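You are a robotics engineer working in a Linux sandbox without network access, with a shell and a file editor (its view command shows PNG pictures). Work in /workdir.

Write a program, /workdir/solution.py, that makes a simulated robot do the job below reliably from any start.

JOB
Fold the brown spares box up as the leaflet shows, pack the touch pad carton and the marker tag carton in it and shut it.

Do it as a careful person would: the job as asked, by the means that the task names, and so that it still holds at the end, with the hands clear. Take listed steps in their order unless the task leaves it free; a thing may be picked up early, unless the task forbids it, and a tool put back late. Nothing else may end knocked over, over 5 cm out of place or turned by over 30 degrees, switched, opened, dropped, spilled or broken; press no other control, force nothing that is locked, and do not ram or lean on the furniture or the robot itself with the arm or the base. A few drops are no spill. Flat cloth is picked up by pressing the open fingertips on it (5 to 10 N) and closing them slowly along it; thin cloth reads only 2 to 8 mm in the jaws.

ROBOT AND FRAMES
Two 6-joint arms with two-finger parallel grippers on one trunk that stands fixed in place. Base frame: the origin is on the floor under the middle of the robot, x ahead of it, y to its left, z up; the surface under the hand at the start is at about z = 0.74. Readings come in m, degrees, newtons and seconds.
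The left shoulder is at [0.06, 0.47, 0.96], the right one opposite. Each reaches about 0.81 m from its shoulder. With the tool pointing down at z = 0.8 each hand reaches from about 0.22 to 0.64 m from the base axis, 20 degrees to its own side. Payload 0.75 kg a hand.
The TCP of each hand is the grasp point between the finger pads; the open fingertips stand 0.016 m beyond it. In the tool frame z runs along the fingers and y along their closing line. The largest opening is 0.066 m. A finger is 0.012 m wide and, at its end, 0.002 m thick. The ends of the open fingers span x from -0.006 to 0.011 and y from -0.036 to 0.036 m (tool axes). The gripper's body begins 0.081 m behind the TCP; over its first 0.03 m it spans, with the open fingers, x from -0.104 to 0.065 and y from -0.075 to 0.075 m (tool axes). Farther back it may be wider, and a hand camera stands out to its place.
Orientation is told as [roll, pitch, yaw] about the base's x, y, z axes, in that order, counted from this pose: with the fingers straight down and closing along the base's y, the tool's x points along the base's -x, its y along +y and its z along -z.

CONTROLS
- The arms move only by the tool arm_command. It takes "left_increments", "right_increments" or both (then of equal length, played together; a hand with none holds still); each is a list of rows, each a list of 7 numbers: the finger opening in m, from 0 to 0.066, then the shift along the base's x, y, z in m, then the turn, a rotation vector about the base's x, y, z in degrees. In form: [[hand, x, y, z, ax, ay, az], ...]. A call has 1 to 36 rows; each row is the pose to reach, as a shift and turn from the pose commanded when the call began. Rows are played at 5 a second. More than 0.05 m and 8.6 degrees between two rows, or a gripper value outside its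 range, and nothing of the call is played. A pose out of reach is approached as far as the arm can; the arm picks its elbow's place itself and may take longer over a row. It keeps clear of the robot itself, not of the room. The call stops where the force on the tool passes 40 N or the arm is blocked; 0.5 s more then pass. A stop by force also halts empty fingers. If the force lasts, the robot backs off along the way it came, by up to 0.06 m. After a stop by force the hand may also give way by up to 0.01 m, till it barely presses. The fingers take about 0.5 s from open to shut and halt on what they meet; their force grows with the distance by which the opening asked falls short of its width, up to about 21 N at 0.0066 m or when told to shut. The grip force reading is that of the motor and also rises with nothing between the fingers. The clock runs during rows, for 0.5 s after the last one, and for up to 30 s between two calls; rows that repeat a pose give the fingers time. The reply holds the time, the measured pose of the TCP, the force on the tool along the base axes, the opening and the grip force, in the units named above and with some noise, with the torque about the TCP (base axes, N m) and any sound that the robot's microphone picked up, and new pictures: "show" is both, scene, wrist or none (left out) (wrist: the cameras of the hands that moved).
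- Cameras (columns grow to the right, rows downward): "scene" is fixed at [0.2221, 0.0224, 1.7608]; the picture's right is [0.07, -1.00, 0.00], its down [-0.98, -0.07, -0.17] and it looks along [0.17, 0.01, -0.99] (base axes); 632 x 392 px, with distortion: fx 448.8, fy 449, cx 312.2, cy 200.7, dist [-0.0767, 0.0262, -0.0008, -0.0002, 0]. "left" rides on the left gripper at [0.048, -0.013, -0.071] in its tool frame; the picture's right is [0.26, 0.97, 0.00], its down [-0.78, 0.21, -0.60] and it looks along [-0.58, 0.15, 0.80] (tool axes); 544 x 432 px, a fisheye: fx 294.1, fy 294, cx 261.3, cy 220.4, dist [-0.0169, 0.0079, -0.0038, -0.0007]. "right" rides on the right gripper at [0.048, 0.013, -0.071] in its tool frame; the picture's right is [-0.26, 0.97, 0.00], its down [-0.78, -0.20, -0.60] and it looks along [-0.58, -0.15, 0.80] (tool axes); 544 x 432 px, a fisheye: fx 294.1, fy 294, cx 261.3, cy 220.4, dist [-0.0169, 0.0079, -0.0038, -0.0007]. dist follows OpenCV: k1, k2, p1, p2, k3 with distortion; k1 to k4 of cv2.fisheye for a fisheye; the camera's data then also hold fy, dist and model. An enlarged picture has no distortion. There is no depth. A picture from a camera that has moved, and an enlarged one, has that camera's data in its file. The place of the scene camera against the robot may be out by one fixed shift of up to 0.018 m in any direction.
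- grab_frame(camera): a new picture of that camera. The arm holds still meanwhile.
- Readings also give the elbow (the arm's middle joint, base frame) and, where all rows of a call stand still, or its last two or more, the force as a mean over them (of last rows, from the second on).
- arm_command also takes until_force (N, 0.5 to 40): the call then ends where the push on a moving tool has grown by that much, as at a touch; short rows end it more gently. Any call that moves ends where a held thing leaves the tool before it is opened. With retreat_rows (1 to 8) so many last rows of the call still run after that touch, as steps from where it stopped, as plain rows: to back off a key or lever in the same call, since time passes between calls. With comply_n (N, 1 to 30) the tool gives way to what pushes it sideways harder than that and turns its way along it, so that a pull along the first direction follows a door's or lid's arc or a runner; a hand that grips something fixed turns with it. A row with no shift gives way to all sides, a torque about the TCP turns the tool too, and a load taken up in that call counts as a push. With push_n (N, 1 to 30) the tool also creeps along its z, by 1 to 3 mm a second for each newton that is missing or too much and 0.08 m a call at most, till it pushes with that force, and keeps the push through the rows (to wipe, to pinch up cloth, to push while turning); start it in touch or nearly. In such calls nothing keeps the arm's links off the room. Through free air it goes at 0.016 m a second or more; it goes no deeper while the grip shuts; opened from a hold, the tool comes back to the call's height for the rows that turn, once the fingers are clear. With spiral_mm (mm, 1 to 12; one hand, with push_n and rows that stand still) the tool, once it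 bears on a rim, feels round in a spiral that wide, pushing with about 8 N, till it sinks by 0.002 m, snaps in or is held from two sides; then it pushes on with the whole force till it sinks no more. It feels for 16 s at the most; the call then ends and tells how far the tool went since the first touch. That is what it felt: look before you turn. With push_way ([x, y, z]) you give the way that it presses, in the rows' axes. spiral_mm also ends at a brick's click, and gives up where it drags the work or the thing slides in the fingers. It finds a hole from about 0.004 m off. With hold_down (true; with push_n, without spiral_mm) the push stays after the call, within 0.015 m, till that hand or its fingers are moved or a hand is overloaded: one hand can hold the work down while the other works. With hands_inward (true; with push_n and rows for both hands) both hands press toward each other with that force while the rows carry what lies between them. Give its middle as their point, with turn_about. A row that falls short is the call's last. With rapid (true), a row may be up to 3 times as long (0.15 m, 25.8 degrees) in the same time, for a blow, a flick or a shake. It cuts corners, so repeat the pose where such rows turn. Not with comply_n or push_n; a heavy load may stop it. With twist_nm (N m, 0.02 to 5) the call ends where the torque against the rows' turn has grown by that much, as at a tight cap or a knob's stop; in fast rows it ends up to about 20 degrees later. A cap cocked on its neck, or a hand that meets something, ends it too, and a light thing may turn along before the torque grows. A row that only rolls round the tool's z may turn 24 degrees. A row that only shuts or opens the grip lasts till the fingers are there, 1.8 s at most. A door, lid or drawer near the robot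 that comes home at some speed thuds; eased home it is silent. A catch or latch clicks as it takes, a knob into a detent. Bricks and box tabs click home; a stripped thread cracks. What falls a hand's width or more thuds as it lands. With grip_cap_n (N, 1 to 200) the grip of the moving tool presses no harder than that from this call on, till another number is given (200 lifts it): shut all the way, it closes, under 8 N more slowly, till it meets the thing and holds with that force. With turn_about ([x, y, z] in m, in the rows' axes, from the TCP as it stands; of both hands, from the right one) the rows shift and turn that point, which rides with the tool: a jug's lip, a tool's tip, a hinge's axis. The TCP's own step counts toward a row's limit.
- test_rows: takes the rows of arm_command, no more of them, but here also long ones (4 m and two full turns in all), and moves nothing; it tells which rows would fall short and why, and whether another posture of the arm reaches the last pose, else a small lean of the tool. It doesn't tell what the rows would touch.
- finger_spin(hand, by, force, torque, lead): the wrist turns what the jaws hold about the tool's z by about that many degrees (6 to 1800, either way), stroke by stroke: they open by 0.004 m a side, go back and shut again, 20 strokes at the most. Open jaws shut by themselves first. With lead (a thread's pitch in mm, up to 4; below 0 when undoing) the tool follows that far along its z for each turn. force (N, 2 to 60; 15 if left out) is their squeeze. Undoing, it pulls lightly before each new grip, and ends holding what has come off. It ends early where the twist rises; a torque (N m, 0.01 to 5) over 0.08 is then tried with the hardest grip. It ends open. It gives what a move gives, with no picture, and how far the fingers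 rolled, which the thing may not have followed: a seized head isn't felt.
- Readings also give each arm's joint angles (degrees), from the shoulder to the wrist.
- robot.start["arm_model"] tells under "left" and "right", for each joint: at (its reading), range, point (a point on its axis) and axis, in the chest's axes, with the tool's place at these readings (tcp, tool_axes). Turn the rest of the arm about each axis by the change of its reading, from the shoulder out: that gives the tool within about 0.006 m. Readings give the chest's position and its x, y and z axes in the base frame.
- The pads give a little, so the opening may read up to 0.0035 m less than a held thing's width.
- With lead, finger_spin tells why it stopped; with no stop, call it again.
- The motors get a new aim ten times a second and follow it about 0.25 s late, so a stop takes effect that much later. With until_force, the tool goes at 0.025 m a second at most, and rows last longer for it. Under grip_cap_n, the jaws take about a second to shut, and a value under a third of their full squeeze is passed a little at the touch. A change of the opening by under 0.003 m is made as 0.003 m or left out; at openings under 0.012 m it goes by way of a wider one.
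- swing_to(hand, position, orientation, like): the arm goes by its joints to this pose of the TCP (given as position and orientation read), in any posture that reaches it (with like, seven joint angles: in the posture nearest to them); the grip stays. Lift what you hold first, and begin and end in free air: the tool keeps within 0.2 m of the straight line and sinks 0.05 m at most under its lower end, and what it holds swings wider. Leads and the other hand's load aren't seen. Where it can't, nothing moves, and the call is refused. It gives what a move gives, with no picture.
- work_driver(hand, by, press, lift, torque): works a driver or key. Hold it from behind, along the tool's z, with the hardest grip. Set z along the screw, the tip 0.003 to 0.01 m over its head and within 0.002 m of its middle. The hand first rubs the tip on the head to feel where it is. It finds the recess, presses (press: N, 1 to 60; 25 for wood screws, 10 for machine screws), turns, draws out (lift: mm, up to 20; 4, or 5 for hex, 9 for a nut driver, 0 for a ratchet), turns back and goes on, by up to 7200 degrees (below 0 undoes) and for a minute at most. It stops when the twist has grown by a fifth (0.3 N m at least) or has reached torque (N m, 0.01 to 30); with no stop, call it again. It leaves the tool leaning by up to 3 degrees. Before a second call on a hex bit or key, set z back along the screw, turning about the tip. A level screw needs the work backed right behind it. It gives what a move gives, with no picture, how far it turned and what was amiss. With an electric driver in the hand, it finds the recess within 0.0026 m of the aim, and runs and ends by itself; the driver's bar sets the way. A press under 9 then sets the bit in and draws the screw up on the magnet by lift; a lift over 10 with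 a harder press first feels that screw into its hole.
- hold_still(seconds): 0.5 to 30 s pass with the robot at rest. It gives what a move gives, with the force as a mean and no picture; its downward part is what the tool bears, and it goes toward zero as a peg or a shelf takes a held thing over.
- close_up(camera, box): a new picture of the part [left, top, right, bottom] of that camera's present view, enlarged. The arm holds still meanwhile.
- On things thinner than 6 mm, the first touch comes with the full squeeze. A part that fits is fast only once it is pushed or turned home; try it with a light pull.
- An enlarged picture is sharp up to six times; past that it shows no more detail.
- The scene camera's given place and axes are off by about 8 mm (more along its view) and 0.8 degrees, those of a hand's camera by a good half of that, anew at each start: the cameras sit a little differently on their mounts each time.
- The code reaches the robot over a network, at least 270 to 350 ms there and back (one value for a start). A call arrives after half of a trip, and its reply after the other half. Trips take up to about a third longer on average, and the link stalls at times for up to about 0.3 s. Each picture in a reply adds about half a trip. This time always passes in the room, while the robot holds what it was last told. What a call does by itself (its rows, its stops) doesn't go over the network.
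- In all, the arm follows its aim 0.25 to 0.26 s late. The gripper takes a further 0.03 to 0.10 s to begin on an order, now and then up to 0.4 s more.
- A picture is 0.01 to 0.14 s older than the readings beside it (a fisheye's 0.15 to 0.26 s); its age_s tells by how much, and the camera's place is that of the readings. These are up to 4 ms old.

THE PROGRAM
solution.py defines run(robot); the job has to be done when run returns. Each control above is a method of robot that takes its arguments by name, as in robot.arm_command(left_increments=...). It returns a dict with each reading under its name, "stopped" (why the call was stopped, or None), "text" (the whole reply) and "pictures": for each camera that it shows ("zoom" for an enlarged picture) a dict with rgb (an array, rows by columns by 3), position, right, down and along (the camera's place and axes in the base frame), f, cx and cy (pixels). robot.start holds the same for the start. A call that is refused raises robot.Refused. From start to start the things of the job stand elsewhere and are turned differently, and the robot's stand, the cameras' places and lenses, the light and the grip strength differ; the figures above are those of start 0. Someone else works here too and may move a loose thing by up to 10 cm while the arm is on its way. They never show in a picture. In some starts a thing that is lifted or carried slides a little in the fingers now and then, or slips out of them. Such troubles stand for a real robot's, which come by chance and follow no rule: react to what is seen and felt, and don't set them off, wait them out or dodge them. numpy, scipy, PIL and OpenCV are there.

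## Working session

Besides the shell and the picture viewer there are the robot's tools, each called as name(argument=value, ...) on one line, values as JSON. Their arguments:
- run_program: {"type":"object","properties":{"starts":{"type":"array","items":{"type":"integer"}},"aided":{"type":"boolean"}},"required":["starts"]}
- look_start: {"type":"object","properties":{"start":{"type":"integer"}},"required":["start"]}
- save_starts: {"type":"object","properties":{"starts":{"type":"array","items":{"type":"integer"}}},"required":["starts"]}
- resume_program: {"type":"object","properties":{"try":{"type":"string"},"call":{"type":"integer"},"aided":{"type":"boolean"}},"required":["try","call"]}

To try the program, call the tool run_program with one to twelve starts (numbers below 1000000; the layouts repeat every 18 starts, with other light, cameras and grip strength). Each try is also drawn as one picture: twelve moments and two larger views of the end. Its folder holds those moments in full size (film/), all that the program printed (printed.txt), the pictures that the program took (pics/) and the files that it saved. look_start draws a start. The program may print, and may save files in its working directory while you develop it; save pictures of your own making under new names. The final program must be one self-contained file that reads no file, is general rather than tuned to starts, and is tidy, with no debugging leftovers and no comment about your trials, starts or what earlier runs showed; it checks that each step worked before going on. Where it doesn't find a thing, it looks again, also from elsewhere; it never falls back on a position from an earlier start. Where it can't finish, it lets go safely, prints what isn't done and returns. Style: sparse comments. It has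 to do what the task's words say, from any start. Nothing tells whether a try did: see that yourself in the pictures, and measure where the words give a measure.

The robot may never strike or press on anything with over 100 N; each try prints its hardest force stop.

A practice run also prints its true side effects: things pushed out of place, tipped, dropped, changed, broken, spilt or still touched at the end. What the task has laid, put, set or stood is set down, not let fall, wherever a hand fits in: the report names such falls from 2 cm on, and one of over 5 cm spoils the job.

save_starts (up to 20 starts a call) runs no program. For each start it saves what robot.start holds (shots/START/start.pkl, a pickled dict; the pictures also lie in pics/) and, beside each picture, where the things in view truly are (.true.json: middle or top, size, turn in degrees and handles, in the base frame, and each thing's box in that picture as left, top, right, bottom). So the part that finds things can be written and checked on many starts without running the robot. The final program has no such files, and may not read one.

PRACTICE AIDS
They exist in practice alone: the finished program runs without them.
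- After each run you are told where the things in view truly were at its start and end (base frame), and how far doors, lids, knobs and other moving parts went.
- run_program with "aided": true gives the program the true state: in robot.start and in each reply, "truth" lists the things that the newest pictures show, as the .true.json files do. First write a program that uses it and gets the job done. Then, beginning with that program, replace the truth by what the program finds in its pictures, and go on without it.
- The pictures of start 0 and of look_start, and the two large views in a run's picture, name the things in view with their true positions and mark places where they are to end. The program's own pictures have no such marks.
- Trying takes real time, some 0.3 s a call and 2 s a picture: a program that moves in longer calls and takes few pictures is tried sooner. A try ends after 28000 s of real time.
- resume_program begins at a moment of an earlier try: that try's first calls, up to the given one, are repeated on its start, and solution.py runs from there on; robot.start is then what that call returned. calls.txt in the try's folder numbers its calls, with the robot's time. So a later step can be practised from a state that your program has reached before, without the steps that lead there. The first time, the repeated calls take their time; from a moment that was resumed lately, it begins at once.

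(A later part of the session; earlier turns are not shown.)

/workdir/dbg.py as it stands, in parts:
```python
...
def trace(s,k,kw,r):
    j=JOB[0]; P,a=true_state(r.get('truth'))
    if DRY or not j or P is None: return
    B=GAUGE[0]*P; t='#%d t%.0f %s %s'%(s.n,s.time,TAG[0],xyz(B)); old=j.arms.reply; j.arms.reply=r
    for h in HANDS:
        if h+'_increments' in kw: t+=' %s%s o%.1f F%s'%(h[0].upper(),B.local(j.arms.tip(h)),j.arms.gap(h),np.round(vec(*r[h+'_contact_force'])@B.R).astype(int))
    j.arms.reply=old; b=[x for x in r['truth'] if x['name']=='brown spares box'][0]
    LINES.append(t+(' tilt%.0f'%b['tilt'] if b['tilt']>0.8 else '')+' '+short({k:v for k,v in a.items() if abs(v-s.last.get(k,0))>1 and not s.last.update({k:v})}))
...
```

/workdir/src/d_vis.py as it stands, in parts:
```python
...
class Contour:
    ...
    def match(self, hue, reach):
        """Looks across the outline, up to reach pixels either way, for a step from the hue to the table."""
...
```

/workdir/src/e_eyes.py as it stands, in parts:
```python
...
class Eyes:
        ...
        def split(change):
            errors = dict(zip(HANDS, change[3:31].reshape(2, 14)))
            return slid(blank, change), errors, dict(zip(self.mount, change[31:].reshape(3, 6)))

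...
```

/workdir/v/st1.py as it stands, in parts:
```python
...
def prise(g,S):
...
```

```bash
cd /workdir; echo S9; grep -A40 "== drag #23" runs/049_start9/trace.txt | cut -c1-190; echo S2; grep -A24 "== drag #24" runs/049_start2/trace.txt | cut -c1-190
```

```text
S9
== drag #23 [393.1  31.4  -0. ] 
#24 t93 prise+1 [393.2  31.3  -0. ] L[103.7  66.8  57.6] o65.8 F[-4  3  3] R[109.2 -62.9  61. ] o57.8 F[2 1 3] 
#25 t96 prise+1 [393.2  31.3  -0. ] L[107.   68.5   2.2] o64.7 F[ 6 -5 19] R[110.1 -62.3   5. ] o58.2 F[-4 -4 21] 
#26 t98 prise+1 [394.3  32.3  -0.6] L[106.5  68.8   2.2] o61.5 F[13 -9 16] 
#27 t102 prise+1 [394.3  32.3  -0.6] L[105.   68.8   5.4] o58.5 F[11 -8 17] Fs=8
#28 t104 prise+1 [394.4  32.3  -0.6] R[106.9 -62.2   4.9] o52.4 F[ 4  3 18] 
#29 t107 prise+1 [393.9  32.   -0.3] L[ 69.8 168.3 118.5] o65.9 F[13 -8 -3] 
#30 t110 prise+1 [395.5  32.4  -0.1] R[ 98.3 -61.5   9.6] o36.5 F[-1  0 18] 
#31 t114 prise+1 [402.   28.9   0.6] R[ 79.2 -61.7   5.1] o0.0 F[ 2  1 10] 
#32 t118 prise+1 [398.3  30.   -0. ] R[112.4 -60.1 103. ] o62.0 F[ 2  2 -6] 
#33 t123 prise+1. [398.1  29.9  -0. ] L[-76.7 331.7 310.4] o65.9 F[9 0 2] R[ -76.5 -242.6  247.2] o65.9 F[ 8  5 -1] 
== prise+1 #34 [398.1  29.9  -0. ] 
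#35 t130 prise+1 [398.1  30.1   0. ] L[104.1  67.7  59.3] o65.9 F[ 3 -3  4] R[110.1 -64.1  58.5] o58.0 F[-7 -5  3] 
#36 t133 prise+1 [398.2  30.1   0. ] L[105.1  68.5   2.2] o64.0 F[ 2 -3 24] R[111.1 -62.7   4.6] o58.7 F[-5 -6 19] 
#37 t135 prise+1 [398.9  31.   -0.3] L[106.1  68.7   2.1] o56.8 F[12 -9 18] 
#38 t139 prise+1 [398.9  30.9  -0.3] L[105.7  69.    5.2] o56.6 F[11 -8 17] Fs=7
#39 t141 prise+1 [398.9  30.9  -0.3] R[107.2 -62.9   4.9] o51.7 F[-7 -6 18] 
#40 t144 prise+1 [398.1  30.1   0.3] L[ 72.4 169.3 118.7] o65.5 F[11 -9 -3] 
#41 t147 prise+1 [400.   30.5   0.4] R[ 98.3 -61.9   9.7] o35.7 F[-1  0 20] 
#42 t151 prise+1 [407.   27.8   1.3] R[ 79.3 -62.8   5. ] o0.0 F[ 3  2 10] 
#43 t155 prise+1 [405.8  29.9   1.3] R[110.2 -64.2 101.9] o61.7 F[ 2  1 -6] 
#44 t160 prise+1. [405.9  29.9   1.3] L[-70.6 330.9 309.7] o65.5 F[ 9 -1  3] R[ -85.8 -244.2  247.5] o65.8 F[6 4 0] 
== prise+1 #45 [405.9  29.9   1.3] 
#46 t166 prise+1 [405.7  29.9   1.4] L[103.5  67.1  59. ] o65.5 F[ 3 -3  5] R[110.4 -60.7  61.7] o57.8 F[0 0 4] 
#47 t170 prise+1 [405.9  30.    1.3] L[105.8  68.5   2.1] o63.8 F[ 1 -2 21] R[111.1 -62.8   4.5] o58.7 F[-9 -8 22] 
#48 t172 prise+1 [407.2  31.    0.7] L[105.4  69.1   2.1] o58.4 F[-9  8 17] 
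#49 t177 prise+1 [406.9  30.9   0.8] L[105.2  69.4   5.5] o58.0 F[ 12 -10  16] Fs=8
#50 t179 prise+1 [407.2  31.    0.9] R[107.4 -62.5   5. ] o51.7 F[-2 -2 19] 
#51 t182 prise+1 [406.4  30.6   1.4] L[ 72.7 168.6 119.2] o65.9 F[12 -8 -3] 
#52 t184 prise+1 [406.4  30.7   1.3] R[106.2 -62.8  11.6] o51.2 F[ 1  1 18] Fs=21
#53 t188 prise+1 [412.2  29.3   2. ] R[ 81.  -63.3   4.7] o0.0 F[ 2  3 10] Fs=5
#54 t192 prise+1 [409.   30.8   1.6] R[115.2 -62.7 102.6] o62.4 F[ 2  2 -6] 
#55 t197 prise+1. [409.   30.9   1.6] L[-64.1 331.4 310. ] o65.9 F[ 9 -1  2] R[ -81.4 -243.4  247.8] o65.9 F[9 5 0] 
== prise+1 #56 [409.   30.9   1.6] Fs=5
S2
== drag #24 [399.7  30.2  -0.7] 
#25 t96 prise+1 [399.7  30.1  -0.7] L[104.1  66.7  58. ] o65.6 F[-1  1  3] R[110.7 -63.7  60.5] o58.1 F[3 2 3] 
#26 t99 prise+1 [400.4  31.1  -0.5] L[105.9  67.9   2.7] o64.0 F[-15  11  21] R[110.  -65.    5.1] o59.0 F[-8 -9 23] 
#27 t101 prise+1 [400.9  31.5  -0.7] L[106.4  68.    2.6] o58.5 F[12 -7 17] 
#28 t105 prise+1 [400.9  31.4  -0.6] L[106.1  68.2   6.2] o58.3 F[11 -9 16] Fs=8
#29 t107 prise+1 [400.8  31.4  -0.6] R[106.7 -64.7   5.4] o52.6 F[ 7  3 18] 
#30 t110 prise+1 [400.3  31.1  -0.2] L[ 73.4 168.5 120. ] o66.0 F[11 -8 -3] 
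#31 t114 prise+1 [404.   32.7   0.3] R[ 94.  -64.    8.9] o29.0 F[-3 -2 20] 
#32 t117 prise+1 [399.1  31.8  -1. ] L[ 71.2 169.7 169.3] o66.0 F[ 1 -1 -6] R[ 88.3 -74.  114. ] o53.7 F[ 2  1 -6] 
#33 t122 prise+1. [399.   31.8  -1. ] L[-75.9 328.2 310. ] o66.0 F[ 8 -1  2] R[ -66.1 -247.5  246.4] o65.6 F[ 7  6 -1] 
== prise+1 #34 [399.   31.8  -1. ] 
#35 t129 prise+1 [399.1  31.8  -1. ] L[104.   67.8  58.3] o66.0 F[ 2 -2  4] R[110.  -62.4  62.7] o57.6 F[2 1 4] 
#36 t132 prise+1 [399.1  31.8  -1. ] L[105.8  67.9   2.8] o64.0 F[ 3 -3 23] R[111.5 -62.7   5.2] o57.9 F[-8 -7 19] 
#37 t134 prise+1 [400.1  32.5  -1.4] L[105.5  68.1   2.8] o59.6 F[11 -7 18] 
#38 t138 prise+1 [399.9  32.5  -1.4] L[105.3  68.1   6. ] o59.2 F[11 -9 17] Fs=8
#39 t141 prise+1 [399.9  32.5  -1.4] R[107.4 -62.3   5.1] o50.4 F[ 4  3 16] 
#40 t144 prise+1 [399.5  32.3  -1.1] L[ 72.  170.1 120.2] o66.0 F[11 -7 -3] 
#41 t146 prise+1 [399.4  32.3  -1.1] R[106.1 -62.8  11.4] o49.7 F[ 6  6 18] Fs=24
#42 t150 prise+1 [399.1  32.2  -1.2] R[ 99.5 -63.1  22.2] o44.7 F[ 3  4 20] Fs=58
#43 t154 prise+1 [398.4  32.3  -1.3] R[115.6 -62.9 102.9] o61.6 F[ 2  2 -5] Fs=25
#44 t159 prise+1. [398.4  32.3  -1.3] L[-78.  328.6 309.9] o66.0 F[ 7 -1  1] R[ -65.4 -246.6  248.9] o65.6 F[9 5 0] 
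== prise+1 #45 [398.4  32.3  -1.3] Fs=25
#46 t165 side+1 [398.3  32.4  -1.3] L[121.5  20.4  57.4] o40.0 F[-5  3  4] R[-40.6 -35.6  56.1] o0.0 F[ 0 -2  4] 
#47 t168 side+1 [398.4  32.5  -1.3] L[112.1  21.6  11.1] o40.7 F[ 20 -12  -5] R[-39.7 -33.9   5.4] o0.0 F[-10 -14  29] Fs=23
#48 t172 side+1 [398.4  32.7  -1.3] L[70.6 21.8 38.8] o40.9 F[16 -9 -2] R[-39.5 -34.    5.4] o0.0 F[-8 -6 31] Fs=88
```

```bash
cd /workdir; echo S2; grep " back\| front\| seat" runs/049_start2/trace.txt | cut -c1-190; echo S5; grep " front\|== ear" runs/049_start5/trace.txt | cut -c1-190
```

```text
S2
#111 t414 front [406.   29.8   0.5] L[-87.5  33.2  70.2] o36.1 F[ 1 -1  5] R[   0.1 -222.4  109.9] o0.0 F[1 0 3] 
#112 t419 front [403.9  34.8  -0.4] L[-85.2  31.4  25.8] o2.0 F[ 6 -8 -4] tilt13 Ns=90 bw=10 lid=3
#113 t422 front [403.9  35.1  -0.4] R[   3.4 -182.8   27.6] o0.0 F[-6 -4  4] tilt13 
#114 t424 front [405.7  32.5   1.8] L[-84.9  34.1   9.8] o2.0 F[-4  7 20] tilt1 Ns=91 fw=14 wt=8 iw=7
#115 t428 front [406.6  32.6   2. ] R[  -2.9 -121.1   75.8] o44.7 F[-7 -6  4] Ns=90 NF=89 fw=78
#116 t434 front [406.7  32.7   2.1] R[ -2.5 -75.1  22. ] o40.3 F[-7 -7  6] Fs=90 FF=91 fw=90 wt=97 iw=32
#117 t436 front [406.8  32.5   2. ] R[ -3.2 -79.6  11.4] o29.5 F[1 3 5] FF=90 iw=56
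#118 t439 front [406.9  31.9   1.9] R[ -3.2 -89.1  12.9] o8.4 F[11 13 -5] wt=70 iw=110
#119 t442 front [406.3  30.5   1.3] R[ -2.8 -89.1   4. ] o8.8 F[ 3  4 -9] wt=82 iw=99
#120 t445 front [406.3  30.3   1.2] R[ -0.9 -88.2 100.1] o39.6 F[ 1  2 -5] iw=98
#121 t448 front [408.6  30.3   1.4] L[-89.2  35.1  88.3] o29.9 F[ 0  0 -6] 
#122 t453 front. [408.6  30.2   1.3] L[-66.8 329.5 308.6] o66.0 F[ 9 -1  2] R[ -79.3 -244.1  247.1] o65.8 F[9 4 1] 
== front #123 [408.6  30.2   1.3] Ns=90 Fs=90 NF=90 FF=90 NB=88 FB=83 fw=90 wt=81 iw=98
#124 t458 back [408.6  30.3   1.4] L[-24.3 399.7 118. ] o0.0 F[1 1 3] R[ -1.1 -87.6  75.2] o43.8 F[1 0 4] 
#125 t462 back [408.7  30.5   1.3] R[ -0.1 -89.   12.4] o8.4 F[0 0 6] 
#126 t465 back [395.7  18.2  -0.4] R[  0.1 -77.1  13.2] o8.4 F[ 8  9 -7] tilt23 bw=-2
#127 t468 back [395.6  24.5  -0.3] L[-25.  328.   53.9] o0.0 F[2 1 4] tilt23 bw=35
#128 t471 back [396.5  35.4  -0.5] R[  0.1 -89.   12.6] o8.4 F[-6 -7 16] tilt1 bw=11 lid=9
#129 t476 back [396.9  34.8  -0.7] L[ -3.7 148.7 158.6] o0.0 F[-7  4  2] tilt1 bw=24 lid=60
#130 t482 back [399.2  34.3  -1.3] L[-4.  94.8 49.2] o0.0 F[-12  13  16] FB=89 bw=11 lid=130
#131 t487 back [400.   34.1  -1.4] 
#132 t493 back [399.8  34.2  -1.3] L[-39.3 391.  267.3] o0.0 F[ 0  0 -5] bw=7 lid=74
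#133 t496 back [400.   34.1  -1.3] R[ -2.  -87.2  99.9] o40.5 F[ 2  2 -6] 
#134 t499 back. [399.9  34.5  -1.3] L[-84.4 329.1 308.8] o66.0 F[ 2  1 -4] R[ -68.8 -246.8  247.3] o66.0 F[9 4 1] 
== back #135 [399.9  34.5  -1.3] Ns=90 Fs=90 NF=90 FF=90 NB=89 FB=88 fw=90 wt=82 iw=97 bw=7 lid=74
#136 t504 back [400.   34.1  -1.3] L[-24.4 400.1 121. ] o0.0 F[1 0 4] R[ -1.2 -85.4  74.4] o44.0 F[1 2 4] 
#137 t508 back [400.   34.3  -1.3] R[  0.8 -89.1  10.9] o8.4 F[5 7 6] FB=88
#138 t510 back [395.5  14.9   0. ] R[  0.8 -74.6  12.5] o8.4 F[10  9 -7] tilt23 
#139 t513 back [395.5  14.9  -0.3] L[-23.9 337.8  54. ] o0.0 F[3 1 4] tilt23 
#140 t516 back [394.5  34.8  -0.4] R[  1.2 -89.2  10.9] o8.4 F[ -9 -10  16] lid=72
#141 t522 back [394.6  35.1  -0.4] L[ -2.7 147.2 159.6] o0.0 F[-8  2  3] bw=8 lid=80
#142 t527 back [397.1  33.8  -0.9] L[-2.  96.5 47.7] o0.0 F[-11  13  16] FB=89 bw=10 lid=131
#143 t533 back [397.8  33.2  -1.2] 
#144 t539 back [397.9  33.5  -1.3] L[-36.5 391.2 267.9] o0.0 F[ 1 -1 -6] FB=88 bw=7 lid=75
#145 t542 back [397.9  33.5  -1.3] R[ -0.6 -85.1 101.5] o40.5 F[ 1  2 -5] 
#146 t545 back. [397.8  33.6  -1.2] L[-80.2 328.2 309.5] o66.0 F[ 2  1 -3] R[ -69.1 -245.   247.5] o66.0 F[7 6 1] 
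== back #147 [397.8  33.6  -1.2] Ns=90 Fs=90 NF=90 FF=90 NB=89 FB=88 fw=90 wt=82 iw=97 bw=7 lid=75
#148 t550 back [397.9  33.5  -1.3] L[-26.2 399.6 119.7] o0.0 F[2 1 4] R[ -0.2 -88.5  77.7] o44.0 F[0 1 3] 
#149 t554 back [398.   34.7  -1.3] R[  0.4 -89.1  13.5] o8.4 F[4 4 5] 
#150 t556 back [395.3  16.8   0.2] R[  0.4 -75.8  13.9] o8.4 F[ 9  7 -7] tilt23 lid=74
#151 t559 back [395.1  16.6  -0.2] L[-23.1 336.1  54. ] o0.0 F[1 1 4] tilt23 
#152 t562 back [396.5  35.   -0.5] R[  0.6 -89.3  13.5] o8.4 F[-4 -7 18] 
#153 t567 back [396.5  35.2  -0.5] L[ -3.5 147.2 158.7] o0.0 F[-6  3  2] lid=80
#154 t573 back [399.2  33.7  -1.3] L[-4.3 96.1 48.1] o0.0 F[-11  14  18] FB=89 wt=83 bw=10 lid=131
#155 t579 back [400.1  33.4  -1.5] 
#156 t585 back [400.   33.4  -1.4] L[-39.3 391.2 268.2] o0.0 F[ 2  0 -5] FB=88 bw=7 lid=75
#157 t588 back [400.   33.4  -1.4] R[ -2.8 -86.1 100.6] o40.5 F[ 2  3 -6] 
#158 t590 back. [400.1  33.6  -1.5] L[-85.  329.6 308.7] o65.6 F[ 2  1 -4] R[ -70.9 -246.3  248. ] o66.0 F[8 5 1] 
== back #159 [400.1  33.6  -1.5] Ns=90 Fs=90 NF=90 FF=90 NB=89 FB=88 fw=89 wt=82 iw=97 bw=7 lid=75
S5
== ear+1+1 #75 [395.8  27.9   1.8] Ns=86 Fs=87 NF=-12 FF=-19 NB=-12 FB=88
== ear+1-1 #83 [394.2  28.7   0.7] Ns=86 Fs=86 NF=-12 FF=91 NB=-12 FB=88
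== ear-1+1 #91 [400.9  25.1  -2.6] Ns=86 Fs=86 NF=-12 FF=91 NB=92 FB=88
== ear-1-1 #99 [406.1  29.7   0.6] Ns=87 Fs=86 NF=89 FF=90 NB=92 FB=88
#100 t376 front [406.2  29.8   0.6] L[-88.4  35.   71. ] o36.0 F[ 1 -1  4] R[  -1.2 -222.3  109.4] o0.0 F[1 0 5] 
#101 t381 front [405.9  36.1  -0.3] L[-87.2  29.9  26. ] o2.1 F[ 6 -7 -5] tilt14 Ns=89 bw=11
#102 t383 front [406.1  36.4  -0.1] R[  -0.1 -184.3   27.2] o0.0 F[-7 -3  5] tilt14 lid=3
#103 t385 front [407.   33.9   2.2] L[-86.5  33.3  10. ] o2.1 F[-7 13 21] tilt1 Ns=91 fw=14 wt=8 iw=7
#104 t389 front [408.1  33.5   2.5] R[  -6.  -122.5   74.4] o45.1 F[-8 -8  4] fw=78
#105 t395 front [408.2  33.5   2.6] R[ -3.3 -77.2  22. ] o39.9 F[-9 -8  5] Fs=90 fw=89 wt=97 iw=33
#106 t397 front [408.3  33.1   2.5] R[ -6.2 -78.8  14.1] o33.3 F[5 7 1] FF=90 iw=51
#107 t398 front [409.1  33.9   2.7] R[ -6.3 -81.7  14.3] o27.3 F[6 7 1] iw=57
#108 t400 front [409.2  34.    2.7] R[ -6.5 -81.6  14.3] o27.3 F[-1 -2  3] 
#109 t402 front [409.4  33.7   2.6] R[ -6.2 -85.6  19.2] o18.5 F[13 15 -8] tilt1 wt=84 iw=82
#110 t405 front [412.2  36.2   3.3] R[ -5.2 -81.5  16.6] o28.0 F[-2 -2  6] Ns=90 Fs=89 wt=89 iw=64
#111 t407 front [410.2  34.7   2.7] R[ -5.1 -86.1  17.4] o17.8 F[12 14 -7] wt=82 iw=83
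#112 t410 front [409.4  33.    2.1] R[ -5.1 -86.   16.7] o17.8 F[11 13 -8] iw=84
#113 t413 front [409.2  31.9   1.6] R[ -5.2 -85.8  14.5] o17.8 F[ 4  7 -8] wt=81 iw=86
#114 t415 front [408.9  32.4   2. ] R[  0.7 -86.5 110.9] o39.9 F[ 0  1 -6] tilt1 fw=50 wt=56 iw=49
#115 t418 front [409.  32.   2.] L[-82.9  26.6 106.4] o30.1 F[ 0 -1 -6] Ns=87
#116 t423 front. [409.1  32.    2. ] L[-56.5 323.6 327.2] o66.1 F[ 9 -1  2] R[ -78.  -239.5  257.7] o65.8 F[9 4 3] 
== front #117 [409.1  32.    2. ] Ns=87 Fs=89 NF=89 FF=89 NB=91 FB=88 fw=50 wt=56 iw=49
#118 t431 front [409.  32.   2.] L[-79.8  27.8  87.7] o36.0 F[ 2 -2  4] R[   2.5 -166.   115.1] o59.8 F[-8 -3  3] 
#119 t435 front [417.4  33.9   2.8] L[-87.2  26.8  27.2] o2.1 F[-1  2 19] Ns=89
#120 t437 front [417.5  33.8   2.8] R[  -7.2 -122.7   69.8] o46.9 F[-6 -5  4] 
#121 t440 front [420.5  38.5   5. ] R[ -6.4 -69.9  72.5] o50.8 F[-19 -16  30] NF=116 FF=108 fw=91 wt=75 iw=20
#122 t443 front [420.7  38.6   5.1] R[ -6.2 -65.8  57.9] o41.6 F[-10  -9  23] NF=107 wt=84 iw=9
#123 t445 front [420.7  38.7   5.2] R[ -6.3 -71.3  52.2] o28.3 F[-10  -9  31] wt=87 iw=6
#124 t448 front [424.1  44.8   8. ] R[ -7.7 -87.9  51.7] o0.0 F[11  7 13] Ns=90 NF=105 FF=92 fw=89 wt=88
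#125 t449 front [424.2  45.    8.1] R[ -7.7 -86.1  52.3] o0.3 F[2 2 4] NF=100 fw=91 wt=86 iw=14
#126 t453 front [426.9  63.8   8.5] L[-72.5   7.9 148.5] o27.3 F[ 0 -1 -6] R[ -13.7 -106.   123.8] o25.2 F[ 1 -1 -6] Ns=87 NF=89 FF=91 fw=52 wt=56 iw=24
#127 t458 front. [426.8  63.8   8.5] L[-27.3 293.6 343.9] o66.1 F[ 9 -2  3] R[-124.2 -259.5  258. ] o65.5 F[10  4  2] 
== front #128 [426.8  63.8   8.5] Ns=87 Fs=89 NF=89 FF=91 NB=91 FB=88 fw=52 wt=56 iw=24
#129 t466 front [426.9  63.8   8.5] L[-67.2  18.8 106.5] o36.0 F[ 1 -2  4] R[   3.5 -176.7  123.9] o59.5 F[-9 -2  3] 
#130 t470 front [440.8  64.9   9.6] L[-83.2  18.3  51.4] o0.0 F[-2  2 21] Ns=92
#131 t472 front [440.8  64.9   9.6] R[ -14.5 -129.7   78.5] o45.5 F[-10  -4   3] 
#132 t476 front [441.   64.9   9.6] R[-11.6 -66.   70.6] o51.8 F[-13  -7  14] Fs=92 FF=99 fw=82 wt=84 iw=29
#133 t478 front [441.7  66.2  10.2] R[-10.  -60.9  54.6] o39.5 F[-16 -11  22] wt=83 iw=32
#134 t481 front [441.8  66.3  10.2] R[-10.2 -65.9  49.1] o26.9 F[-11  -8  18] FF=97 iw=34
#135 t484 front [441.8  66.1  10. ] R[-16.1 -72.7  29.7] o0.0 F[20 19  0] FF=90 fw=87 wt=79 iw=72
#136 t486 front [441.2  62.4   8.7] R[-22.5 -69.9  17.9] o0.0 F[18 20 -5] fw=89 wt=94 iw=62
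#137 t489 front [440.4  60.3   7.9] R[-21.5 -68.9  13.9] o0.0 F[ 0  4 -6] 
#138 t492 front [438.2  50.1   3.4] R[  3.7 -72.1 111. ] o39.9 F[ 1  2 -5] Ns=91 Fs=89 fw=52 wt=57 iw=32
#139 t494 front [437.6  53.3   2.7] L[-80.5  23.8 124.2] o30.1 F[ 0  0 -6] Ns=73
#140 t500 front. [437.6  53.2   2.7] L[-50.  330.1 343.9] o66.1 F[ 2 -1 -3] R[ -89.  -227.8  258.4] o66.1 F[10  6  1] 
== front #141 [437.6  53.2   2.7] Ns=73 Fs=89 NF=89 FF=89 NB=91 FB=87 fw=52 wt=57 iw=32
```

```bash
cd /workdir; python - <<'E'
import glob,re
for f in sorted(glob.glob('runs/04[0-9]_*/trace.txt')):
    L=open(f).read().split('\n'); out=[]
    for i,l in enumerate(L):
        m=re.match(r'#\d+ t\d+ (prise.1) \[(.*?)\] R\[(.*?)\] o([\d.]+) F\[(.*?)\]',l)
        if m and i+3<len(L) and ' L[' in L[i-1] and ' R[' not in L[i-1] and ' L[' in L[i+1]:
            print(f[5:16],m[1],'|',L[i-1].split('F[')[1][-8:],'|',m[3],m[4],'|',L[i+2].split(' R')[-1],'|',L[i+3].split(' R')[-1])
        m=re.match(r'#\d+ t\d+ (prise-1) \[(.*?)\] L\[(.*?)\] o([\d.]+) F\[(.*?)\]',l)
        if m and i+3<len(L) and ' R[' in L[i-1] and ' L[' not in L[i-1] and ' R[' in L[i+1] and ' R[' not in l and float(m[4])>40 and ' L[' in L[i+2]:
            print(f[5:16],m[1],'|',L[i-1].split('F[')[1][-8:],'|',m[3],m[4],'|',L[i+2].split(' L')[-1],'|',L[i+3].split(' L')[-1])
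E
grep -h "== ear-1-1\|== front" runs/04[0-9]_*/trace.txt | cut -c1-110; grep " ear+1+1" runs/049_start2/trace.txt | cut -c1-170
```

```text
040_start4/ prise+1 | 15] Fs=8 | 107.5 -63.    4.3 50.8 | [101.  -63.1  21.1] o44.3 F[ 6  4 17] Fs=56 | [116.8 -59.9 102.8] o62.3 F[ 1  1 -7] Fs=26
040_start4/ prise-1 | 26] Ns=7 | -107.6   63.8    4.9 51.5 | [-100.5   63.8   22.6] o44.6 F[-9 10 22] Ns=56 | [-117.7   65.5  101. ] o61.7 F[  6 -11  -4] Ns=25
040_start4/ prise-1 |   6 20]  |  -74.  -168.   119.9 65.7 | #48 t179 prise-1 [405.1  29.9   4.8] L[-117.7   65.5  101. ] o61.7 F[  6 -11  -4] Ns=25 | [ -54.2 -103.7  214.1] o65.7 F[-10 -11  -3] 
040_start7/ prise+1 | 17] Fs=7 | 107.5 -63.3   5.1 50.8 | [ 99.3 -62.4  23.5] o44.6 F[ 6  7 17] Fs=53 | [115.2 -62.3 101.3] o61.6 F[ 1  1 -7] Fs=23
040_start7/ prise-1 | 20] Ns=4 | -108.4   63.1    5.2 51.5 | [-101.3   62.4   22.5] o45.5 F[-12  11  22] Ns=53 | [-118.6   65.4  100.3] o62.3 F[  8 -10  -4] Ns=24
040_start7/ prise-1 |  13 26]  |  -71.3 -166.9  120.2 65.9 | #48 t172 prise-1 [404.1  33.4   0.8] L[-118.6   65.4  100.3] o62.3 F[  8 -10  -4] Ns=24 | [ -46.5 -107.3  214.3] o65.9 F[ -9 -12  -3] 
043_start11 prise+1 | 18] Fs=7 | 107.9 -63.    5.3 50.9 | [ 99.9 -63.2  21.7] o44.8 F[ 4  6 17] Fs=56 | [115.4 -61.8 100.4] o61.6 F[ 0  2 -6] Fs=24
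043_start11 prise-1 | 20] Ns=8 | -107.9   63.7    5.  51.9 | [-99.8  64.1  23.3] o46.5 F[-8 10 24] Ns=57 | [-115.2   67.4  100.6] o62.1 F[ 7 -7 -4] Ns=26
043_start11 prise-1 | 12  26]  |  -70.7 -168.1  120.  65.9 | #47 t172 prise-1 [389.8  33.5   0.6] L[-115.2   67.4  100.6] o62.1 F[ 7 -7 -4] Ns=26 | [ -46.5 -106.8  215. ] o65.9 F[ -8 -11  -4] 
043_start17 prise+1 | 17] Fs=7 | 108.4 -62.3   5.6 49.7 | [100.3 -61.9  22.1] o44.6 F[ 5  4 18] Fs=55 | [116.2 -59.2 101.3] o61.7 F[ 3  3 -6] Fs=25
043_start17 prise-1 | 20] Ns=2 | -106.5   61.2    4.5 54.0 | [-82.   62.7   7.7] o0.5 F[-9  9  4]  | [-117.8   63.7  101.6] o61.9 F[ 8 -9 -4] 
043_start17 prise-1 |   8 22]  |  -68.3 -166.4  119.8 66.0 | #47 t173 prise-1 [374.8  27.5   4.2] L[-117.8   63.7  101.6] o61.9 F[ 8 -9 -4]  | [ -37.7 -101.   214.3] o66.0 F[ -9 -10  -4] 
044_start12 prise+1 | 17] Fs=7 | 108.1 -63.3   6.1 51.8 | [106.1 -63.2  12.1] o51.1 F[ 7  5 18] Fs=23 | [ 99.4 -63.6  22.9] o44.0 F[ 5  5 19] Fs=57
044_start12 prise-1 | 21] Ns=7 | -106.9   62.7    5.1 52.2 | [-106.3   62.2   11.7] o51.8 F[-5  7 22] Ns=23 | [-97.4  62.3  23.4] o48.1 F[-7  7 22] Ns=58
044_start12 prise-1 |  10 25]  |  -71.1 -168.6  120.5 65.9 | #57 t199 prise-1 [402.2  36.5   2.8] L[-97.4  62.3  23.4] o48.1 F[-7  7 22] Ns=58 | #58 t202 prise-1 [405.3  35.7   3.3] L[-112.6   64.9  101.4] o61.8 F[ 6 -9 -4] Ns=28
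044_start14 prise+1 | 15] Fs=8 | 107.7 -61.6   4.  52.3 | [106.  -61.6   9.3] o51.8 F[ 8  8 16] Fs=23 | [ 82.8 -63.5   1.5] o0.0 F[1 2 9] Fs=6
044_start14 prise+1 | 6] Fs=13 | 106.8 -63.5   3.6 52.1 | [105.  -64.2   9.5] o51.1 F[ 9  8 15] Fs=30 | [100.7 -64.4  19.5] o43.9 F[ 6  5 17] Fs=62
044_start14 prise-1 | 20] Ns=6 | -106.7   62.6    5.  52.7 | [-105.3   62.7   11.5] o52.0 F[-5  6 21] Ns=22 | [-100.5   63.1   22.5] o45.4 F[-11  11  23] Ns=54
044_start14 prise-1 |   8 23]  |  -72.  -167.8  119.3 66.0 | #79 t277 prise-1 [397.5  34.8   2.4] L[-100.5   63.1   22.5] o45.4 F[-11  11  23] Ns=54 | #80 t280 prise-1 [401.4  33.2   2.9] L[-117.8   66.3  103.6] o62.3 F[  8 -10  -4] Ns=24
044_start17 prise+1 | 16] Fs=8 | 108.3 -61.8   5.2 50.9 | [106.5 -62.   11.1] o50.2 F[ 9  7 17] Fs=24 | [ 99.9 -62.6  21.5] o44.6 F[ 4  4 17] Fs=57
044_start17 prise-1 | 24] Ns=7 | -106.9   61.7    4.5 52.1 | [-105.6   61.8   11.1] o51.4 F[-5  5 19] Ns=22 | [-100.2   61.9   22. ] o45.6 F[-9  8 21] Ns=54
044_start17 prise-1 |   8 21]  |  -71.1 -168.   119.3 65.5 | #57 t198 prise-1 [394.8  34.2   2.7] L[-100.2   61.9   22. ] o45.6 F[-9  8 21] Ns=54 | #58 t201 prise-1 [398.1  33.1   3.2] L[-118.5   65.7  101.6] o62.4 F[ 7 -9 -5] Ns=24
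049_start2/ prise+1 | 16] Fs=8 | 106.7 -64.7   5.4 52.6 | [ 94.  -64.    8.9] o29.0 F[-3 -2 20]  | [ 88.3 -74.  114. ] o53.7 F[ 2  1 -6] 
049_start2/ prise+1 |  -8 -3]  |  94.  -64.    8.9 29.0 | [ -66.1 -247.5  246.4] o65.6 F[ 7  6 -1]  | == prise+1 #34 [399.   31.8  -1. ] 
049_start2/ prise+1 | 17] Fs=8 | 107.4 -62.3   5.1 50.4 | [106.1 -62.8  11.4] o49.7 F[ 6  6 18] Fs=24 | [ 99.5 -63.1  22.2] o44.7 F[ 3  4 20] Fs=58
049_start2/ prise-1 | 22] Ns=7 | -107.7   62.7    5.3 51.3 | [-106.6   62.6   11.7] o50.6 F[-7  7 23] Ns=22 | [-100.3   62.7   22.8] o45.3 F[-10   9  22] Ns=55
049_start2/ prise-1 |   8 23]  |  -71.2 -167.6  118.4 65.6 | #64 t222 prise-1 [397.5  29.4  -0.6] L[-100.3   62.7   22.8] o45.3 F[-10   9  22] Ns=55 | #65 t226 prise-1 [400.2  28.3  -0.5] L[-116.5   65.4  100.9] o62.0 F[ 6 -8 -4] Ns=24
049_start5/ prise+1 | 17] Fs=7 | 107.4 -61.8   4.8 49.7 | [106.1 -61.7  10.7] o49.0 F[ 7  7 18] Fs=23 | [ 99.2 -62.2  21.7] o44.4 F[ 2  1 21] Fs=58
049_start5/ prise-1 | 21] Ns=8 | -107.3   62.6    4.7 52.5 | [-106.    62.8   11.1] o51.8 F[-5  7 22] Ns=24 | [-100.3   62.5   22.7] o44.4 F[-10  11  24] Ns=58
049_start5/ prise-1 |   8 22]  |  -70.3 -167.9  118.6 66.1 | #53 t187 prise-1 [394.1  29.2  -0.3] L[-100.3   62.5   22.7] o44.4 F[-10  11  24] Ns=58 | #54 t190 prise-1 [397.9  27.3   0. ] L[-116.8   65.6  102.3] o62.3 F[  8 -10  -4] Ns=26
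049_start9/ prise+1 | 17] Fs=8 | 106.9 -62.2   4.9 52.4 | [ 98.3 -61.5   9.6] o36.5 F[-1  0 18]  | [ 79.2 -61.7   5.1] o0.0 F[ 2  1 10] 
049_start9/ prise+1 | 17] Fs=7 | 107.2 -62.9   4.9 51.7 | [ 98.3 -61.9   9.7] o35.7 F[-1  0 20]  | [ 79.3 -62.8   5. ] o0.0 F[ 3  2 10] 
049_start9/ prise+1 | 16] Fs=8 | 107.4 -62.5   5.  51.7 | [106.2 -62.8  11.6] o51.2 F[ 1  1 18] Fs=21 | [ 81.  -63.3   4.7] o0.0 F[ 2  3 10] Fs=5
== ear-1-1 #103 [415.1  38.9   5.2] Ns=85 Fs=87 NF=89 FF=88 NB=90 FB=85
== front #116 [416.9  39.7   6.5] Ns=90 Fs=90 NF=90 FF=90 NB=89 FB=85 fw=90 wt=81 iw=98
== ear-1-1 #124 [399.3  37.6   4.3] Ns=83 Fs=87 NF=87 FF=90 NB=89 FB=89
== front #137 [398.1  36.2   5. ] Ns=90 Fs=89 NF=90 FF=90 NB=89 FB=89 fw=90 wt=82 iw=97
== ear-1-1 #103 [400.9  36.    5.1] Ns=85 Fs=87 NF=89 FF=90 NB=87 FB=84
== front #116 [401.   38.2   6.4] Ns=90 Fs=90 NF=90 FF=90 NB=87 FB=84 fw=90 wt=82 iw=97
== ear-1-1 #110 [405.9  29.9   0.6] Ns=86 Fs=87 NF=86 FF=90 NB=89 FB=83
== front #123 [408.6  30.2   1.3] Ns=90 Fs=90 NF=90 FF=90 NB=88 FB=83 fw=90 wt=81 iw=98
== ear-1-1 #99 [406.1  29.7   0.6] Ns=87 Fs=86 NF=89 FF=90 NB=92 FB=88
== front #117 [409.1  32.    2. ] Ns=87 Fs=89 NF=89 FF=89 NB=91 FB=88 fw=50 wt=56 iw=49
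== front #128 [426.8  63.8   8.5] Ns=87 Fs=89 NF=89 FF=91 NB=91 FB=88 fw=52 wt=56 iw=24
== front #141 [437.6  53.2   2.7] Ns=73 Fs=89 NF=89 FF=89 NB=91 FB=87 fw=52 wt=57 iw=32
#79 t274 ear+1+1 [400.6  28.7  -0.6] L[118.   99.9  72.3] o0.0 F[ 2 -1  5] R[ 91.2 -58.6  71.8] o35.6 F[0 1 4] 
#80 t278 ear+1+1 [401.8  29.4  -0.6] L[117.5  99.2  27.2] o0.0 F[ 1 -1  3] R[ 87.3 -58.8   9.1] o2.0 F[-2 -3 16] Fs=87 FF=-29 FB=-30
#81 t286 ear+1+1 [399.   27.5   1.6] L[81.1 55.9 27.9] o26.8 F[-7  7  1] FF=-25 FB=154
#82 t291 ear+1+1 [399.5  27.7   1.3] 
#83 t295 ear+1+1 [400.4  28.8   0.7] L[65.9 97.7 98.7] o65.8 F[ 2 -2 -6] FB=83
#84 t297 ear+1+1 [400.6  29.    0.5] R[ 89.6 -61.8  89.6] o29.9 F[ 2  2 -6] FF=-27
#85 t302 ear+1+1. [400.5  28.9   0.5] L[-68.4 330.4 309. ] o65.8 F[ 8 -1  2] R[ -74.7 -243.7  248. ] o66.0 F[7 4 2] 
== ear+1+1 #86 [400.5  28.9   0.5] Ns=85 Fs=87 NF=-10 FF=-27 NB=-10 FB=83
```

```bash
cd /workdir; python - <<'E'
import glob,re
N={'ear+1+1':'FB','ear+1-1':'FF','ear-1+1':'NB','ear-1-1':'NF','side+1':'Fs','side-1':'Ns','wing+1':'Fw','wing-1':'Nw'}
for f in sorted(glob.glob('runs/04[0349]_*/trace.txt')):
    L=open(f).read().split('\n'); out=[]
    for t,k in N.items():
        v=[re.findall(r'\b'+k+r'=(-?\d+)',l) for l in L if ' '+t+' ' in l or ' '+t+'. ' in l]
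        v=[int(x[0]) for x in v if x]
        if v: out.append('%s %d>%d>%d'%(k,min(v),max(v),v[-1]))
    print(f[5:16],' | '.join(out))
E
grep -n "held thing" runs/049_start5/*.txt | head -5; sed -n 105,108p runs/049_start5/calls.txt | cut -c1-600
```

```text
040_start4/ FB 88>151>88 | FF 89>152>89 | NB 88>150>88 | NF 88>151>88 | Fs 24>159>92 | Ns 19>143>84
040_start7/ FB -33>151>88 | FF 88>151>88 | NB 88>151>88 | NF 88>149>88 | Fs 17>159>93 | Ns 18>150>88 | Fw 85>144>85 | Nw 84>144>84
043_start11 FB 87>151>87 | FF 89>152>89 | NB 87>149>87 | NF 90>154>90 | Fs 88>150>88 | Ns 20>144>84 | Fw 85>144>85 | Nw 85>146>85
043_start14 
043_start17 FB -33>150>88 | FF 90>153>90 | Fs 22>158>92
044_start12 FB 85>150>85 | FF 88>151>88 | NB 90>153>90 | NF 89>152>89 | Fs 20>156>91 | Ns 20>143>84 | Fw 85>144>85 | Nw 85>144>85
044_start14 FB 90>153>90 | FF 90>153>90 | NB 89>152>89 | NF 87>148>87 | Fs 27>151>88 | Ns 20>140>82 | Fw 86>146>86 | Nw 87>148>87
044_start17 FB -32>150>88 | FF 90>153>90 | NB 87>149>87 | NF 89>152>89 | Fs 24>159>93 | Ns 18>144>85 | Fw 85>145>85 | Nw 85>145>85
049_start2/ FB -30>154>83 | FF 90>153>90 | NB 89>152>89 | NF 86>147>86 | Fs 23>158>92 | Ns 19>145>86
049_start5/ FB 88>150>88 | FF 91>155>91 | NB 92>157>92 | NF 89>152>89 | Fs 22>151>88 | Ns 20>146>86
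049_start9/ 
runs/049_start5/printed.txt:3:  #106 STOP stopped in row 3 (right hand): the held thing left the tool; the commanded pose is now the
runs/049_start5/printed.txt:4:  #107 STOP stopped in row 3 (right hand): the held thing left the tool; the commanded pose is now the
105 394.8 s arm_command
106 396.7 s arm_command
107 398.4 s arm_command
108 399.6 s arm_command
```

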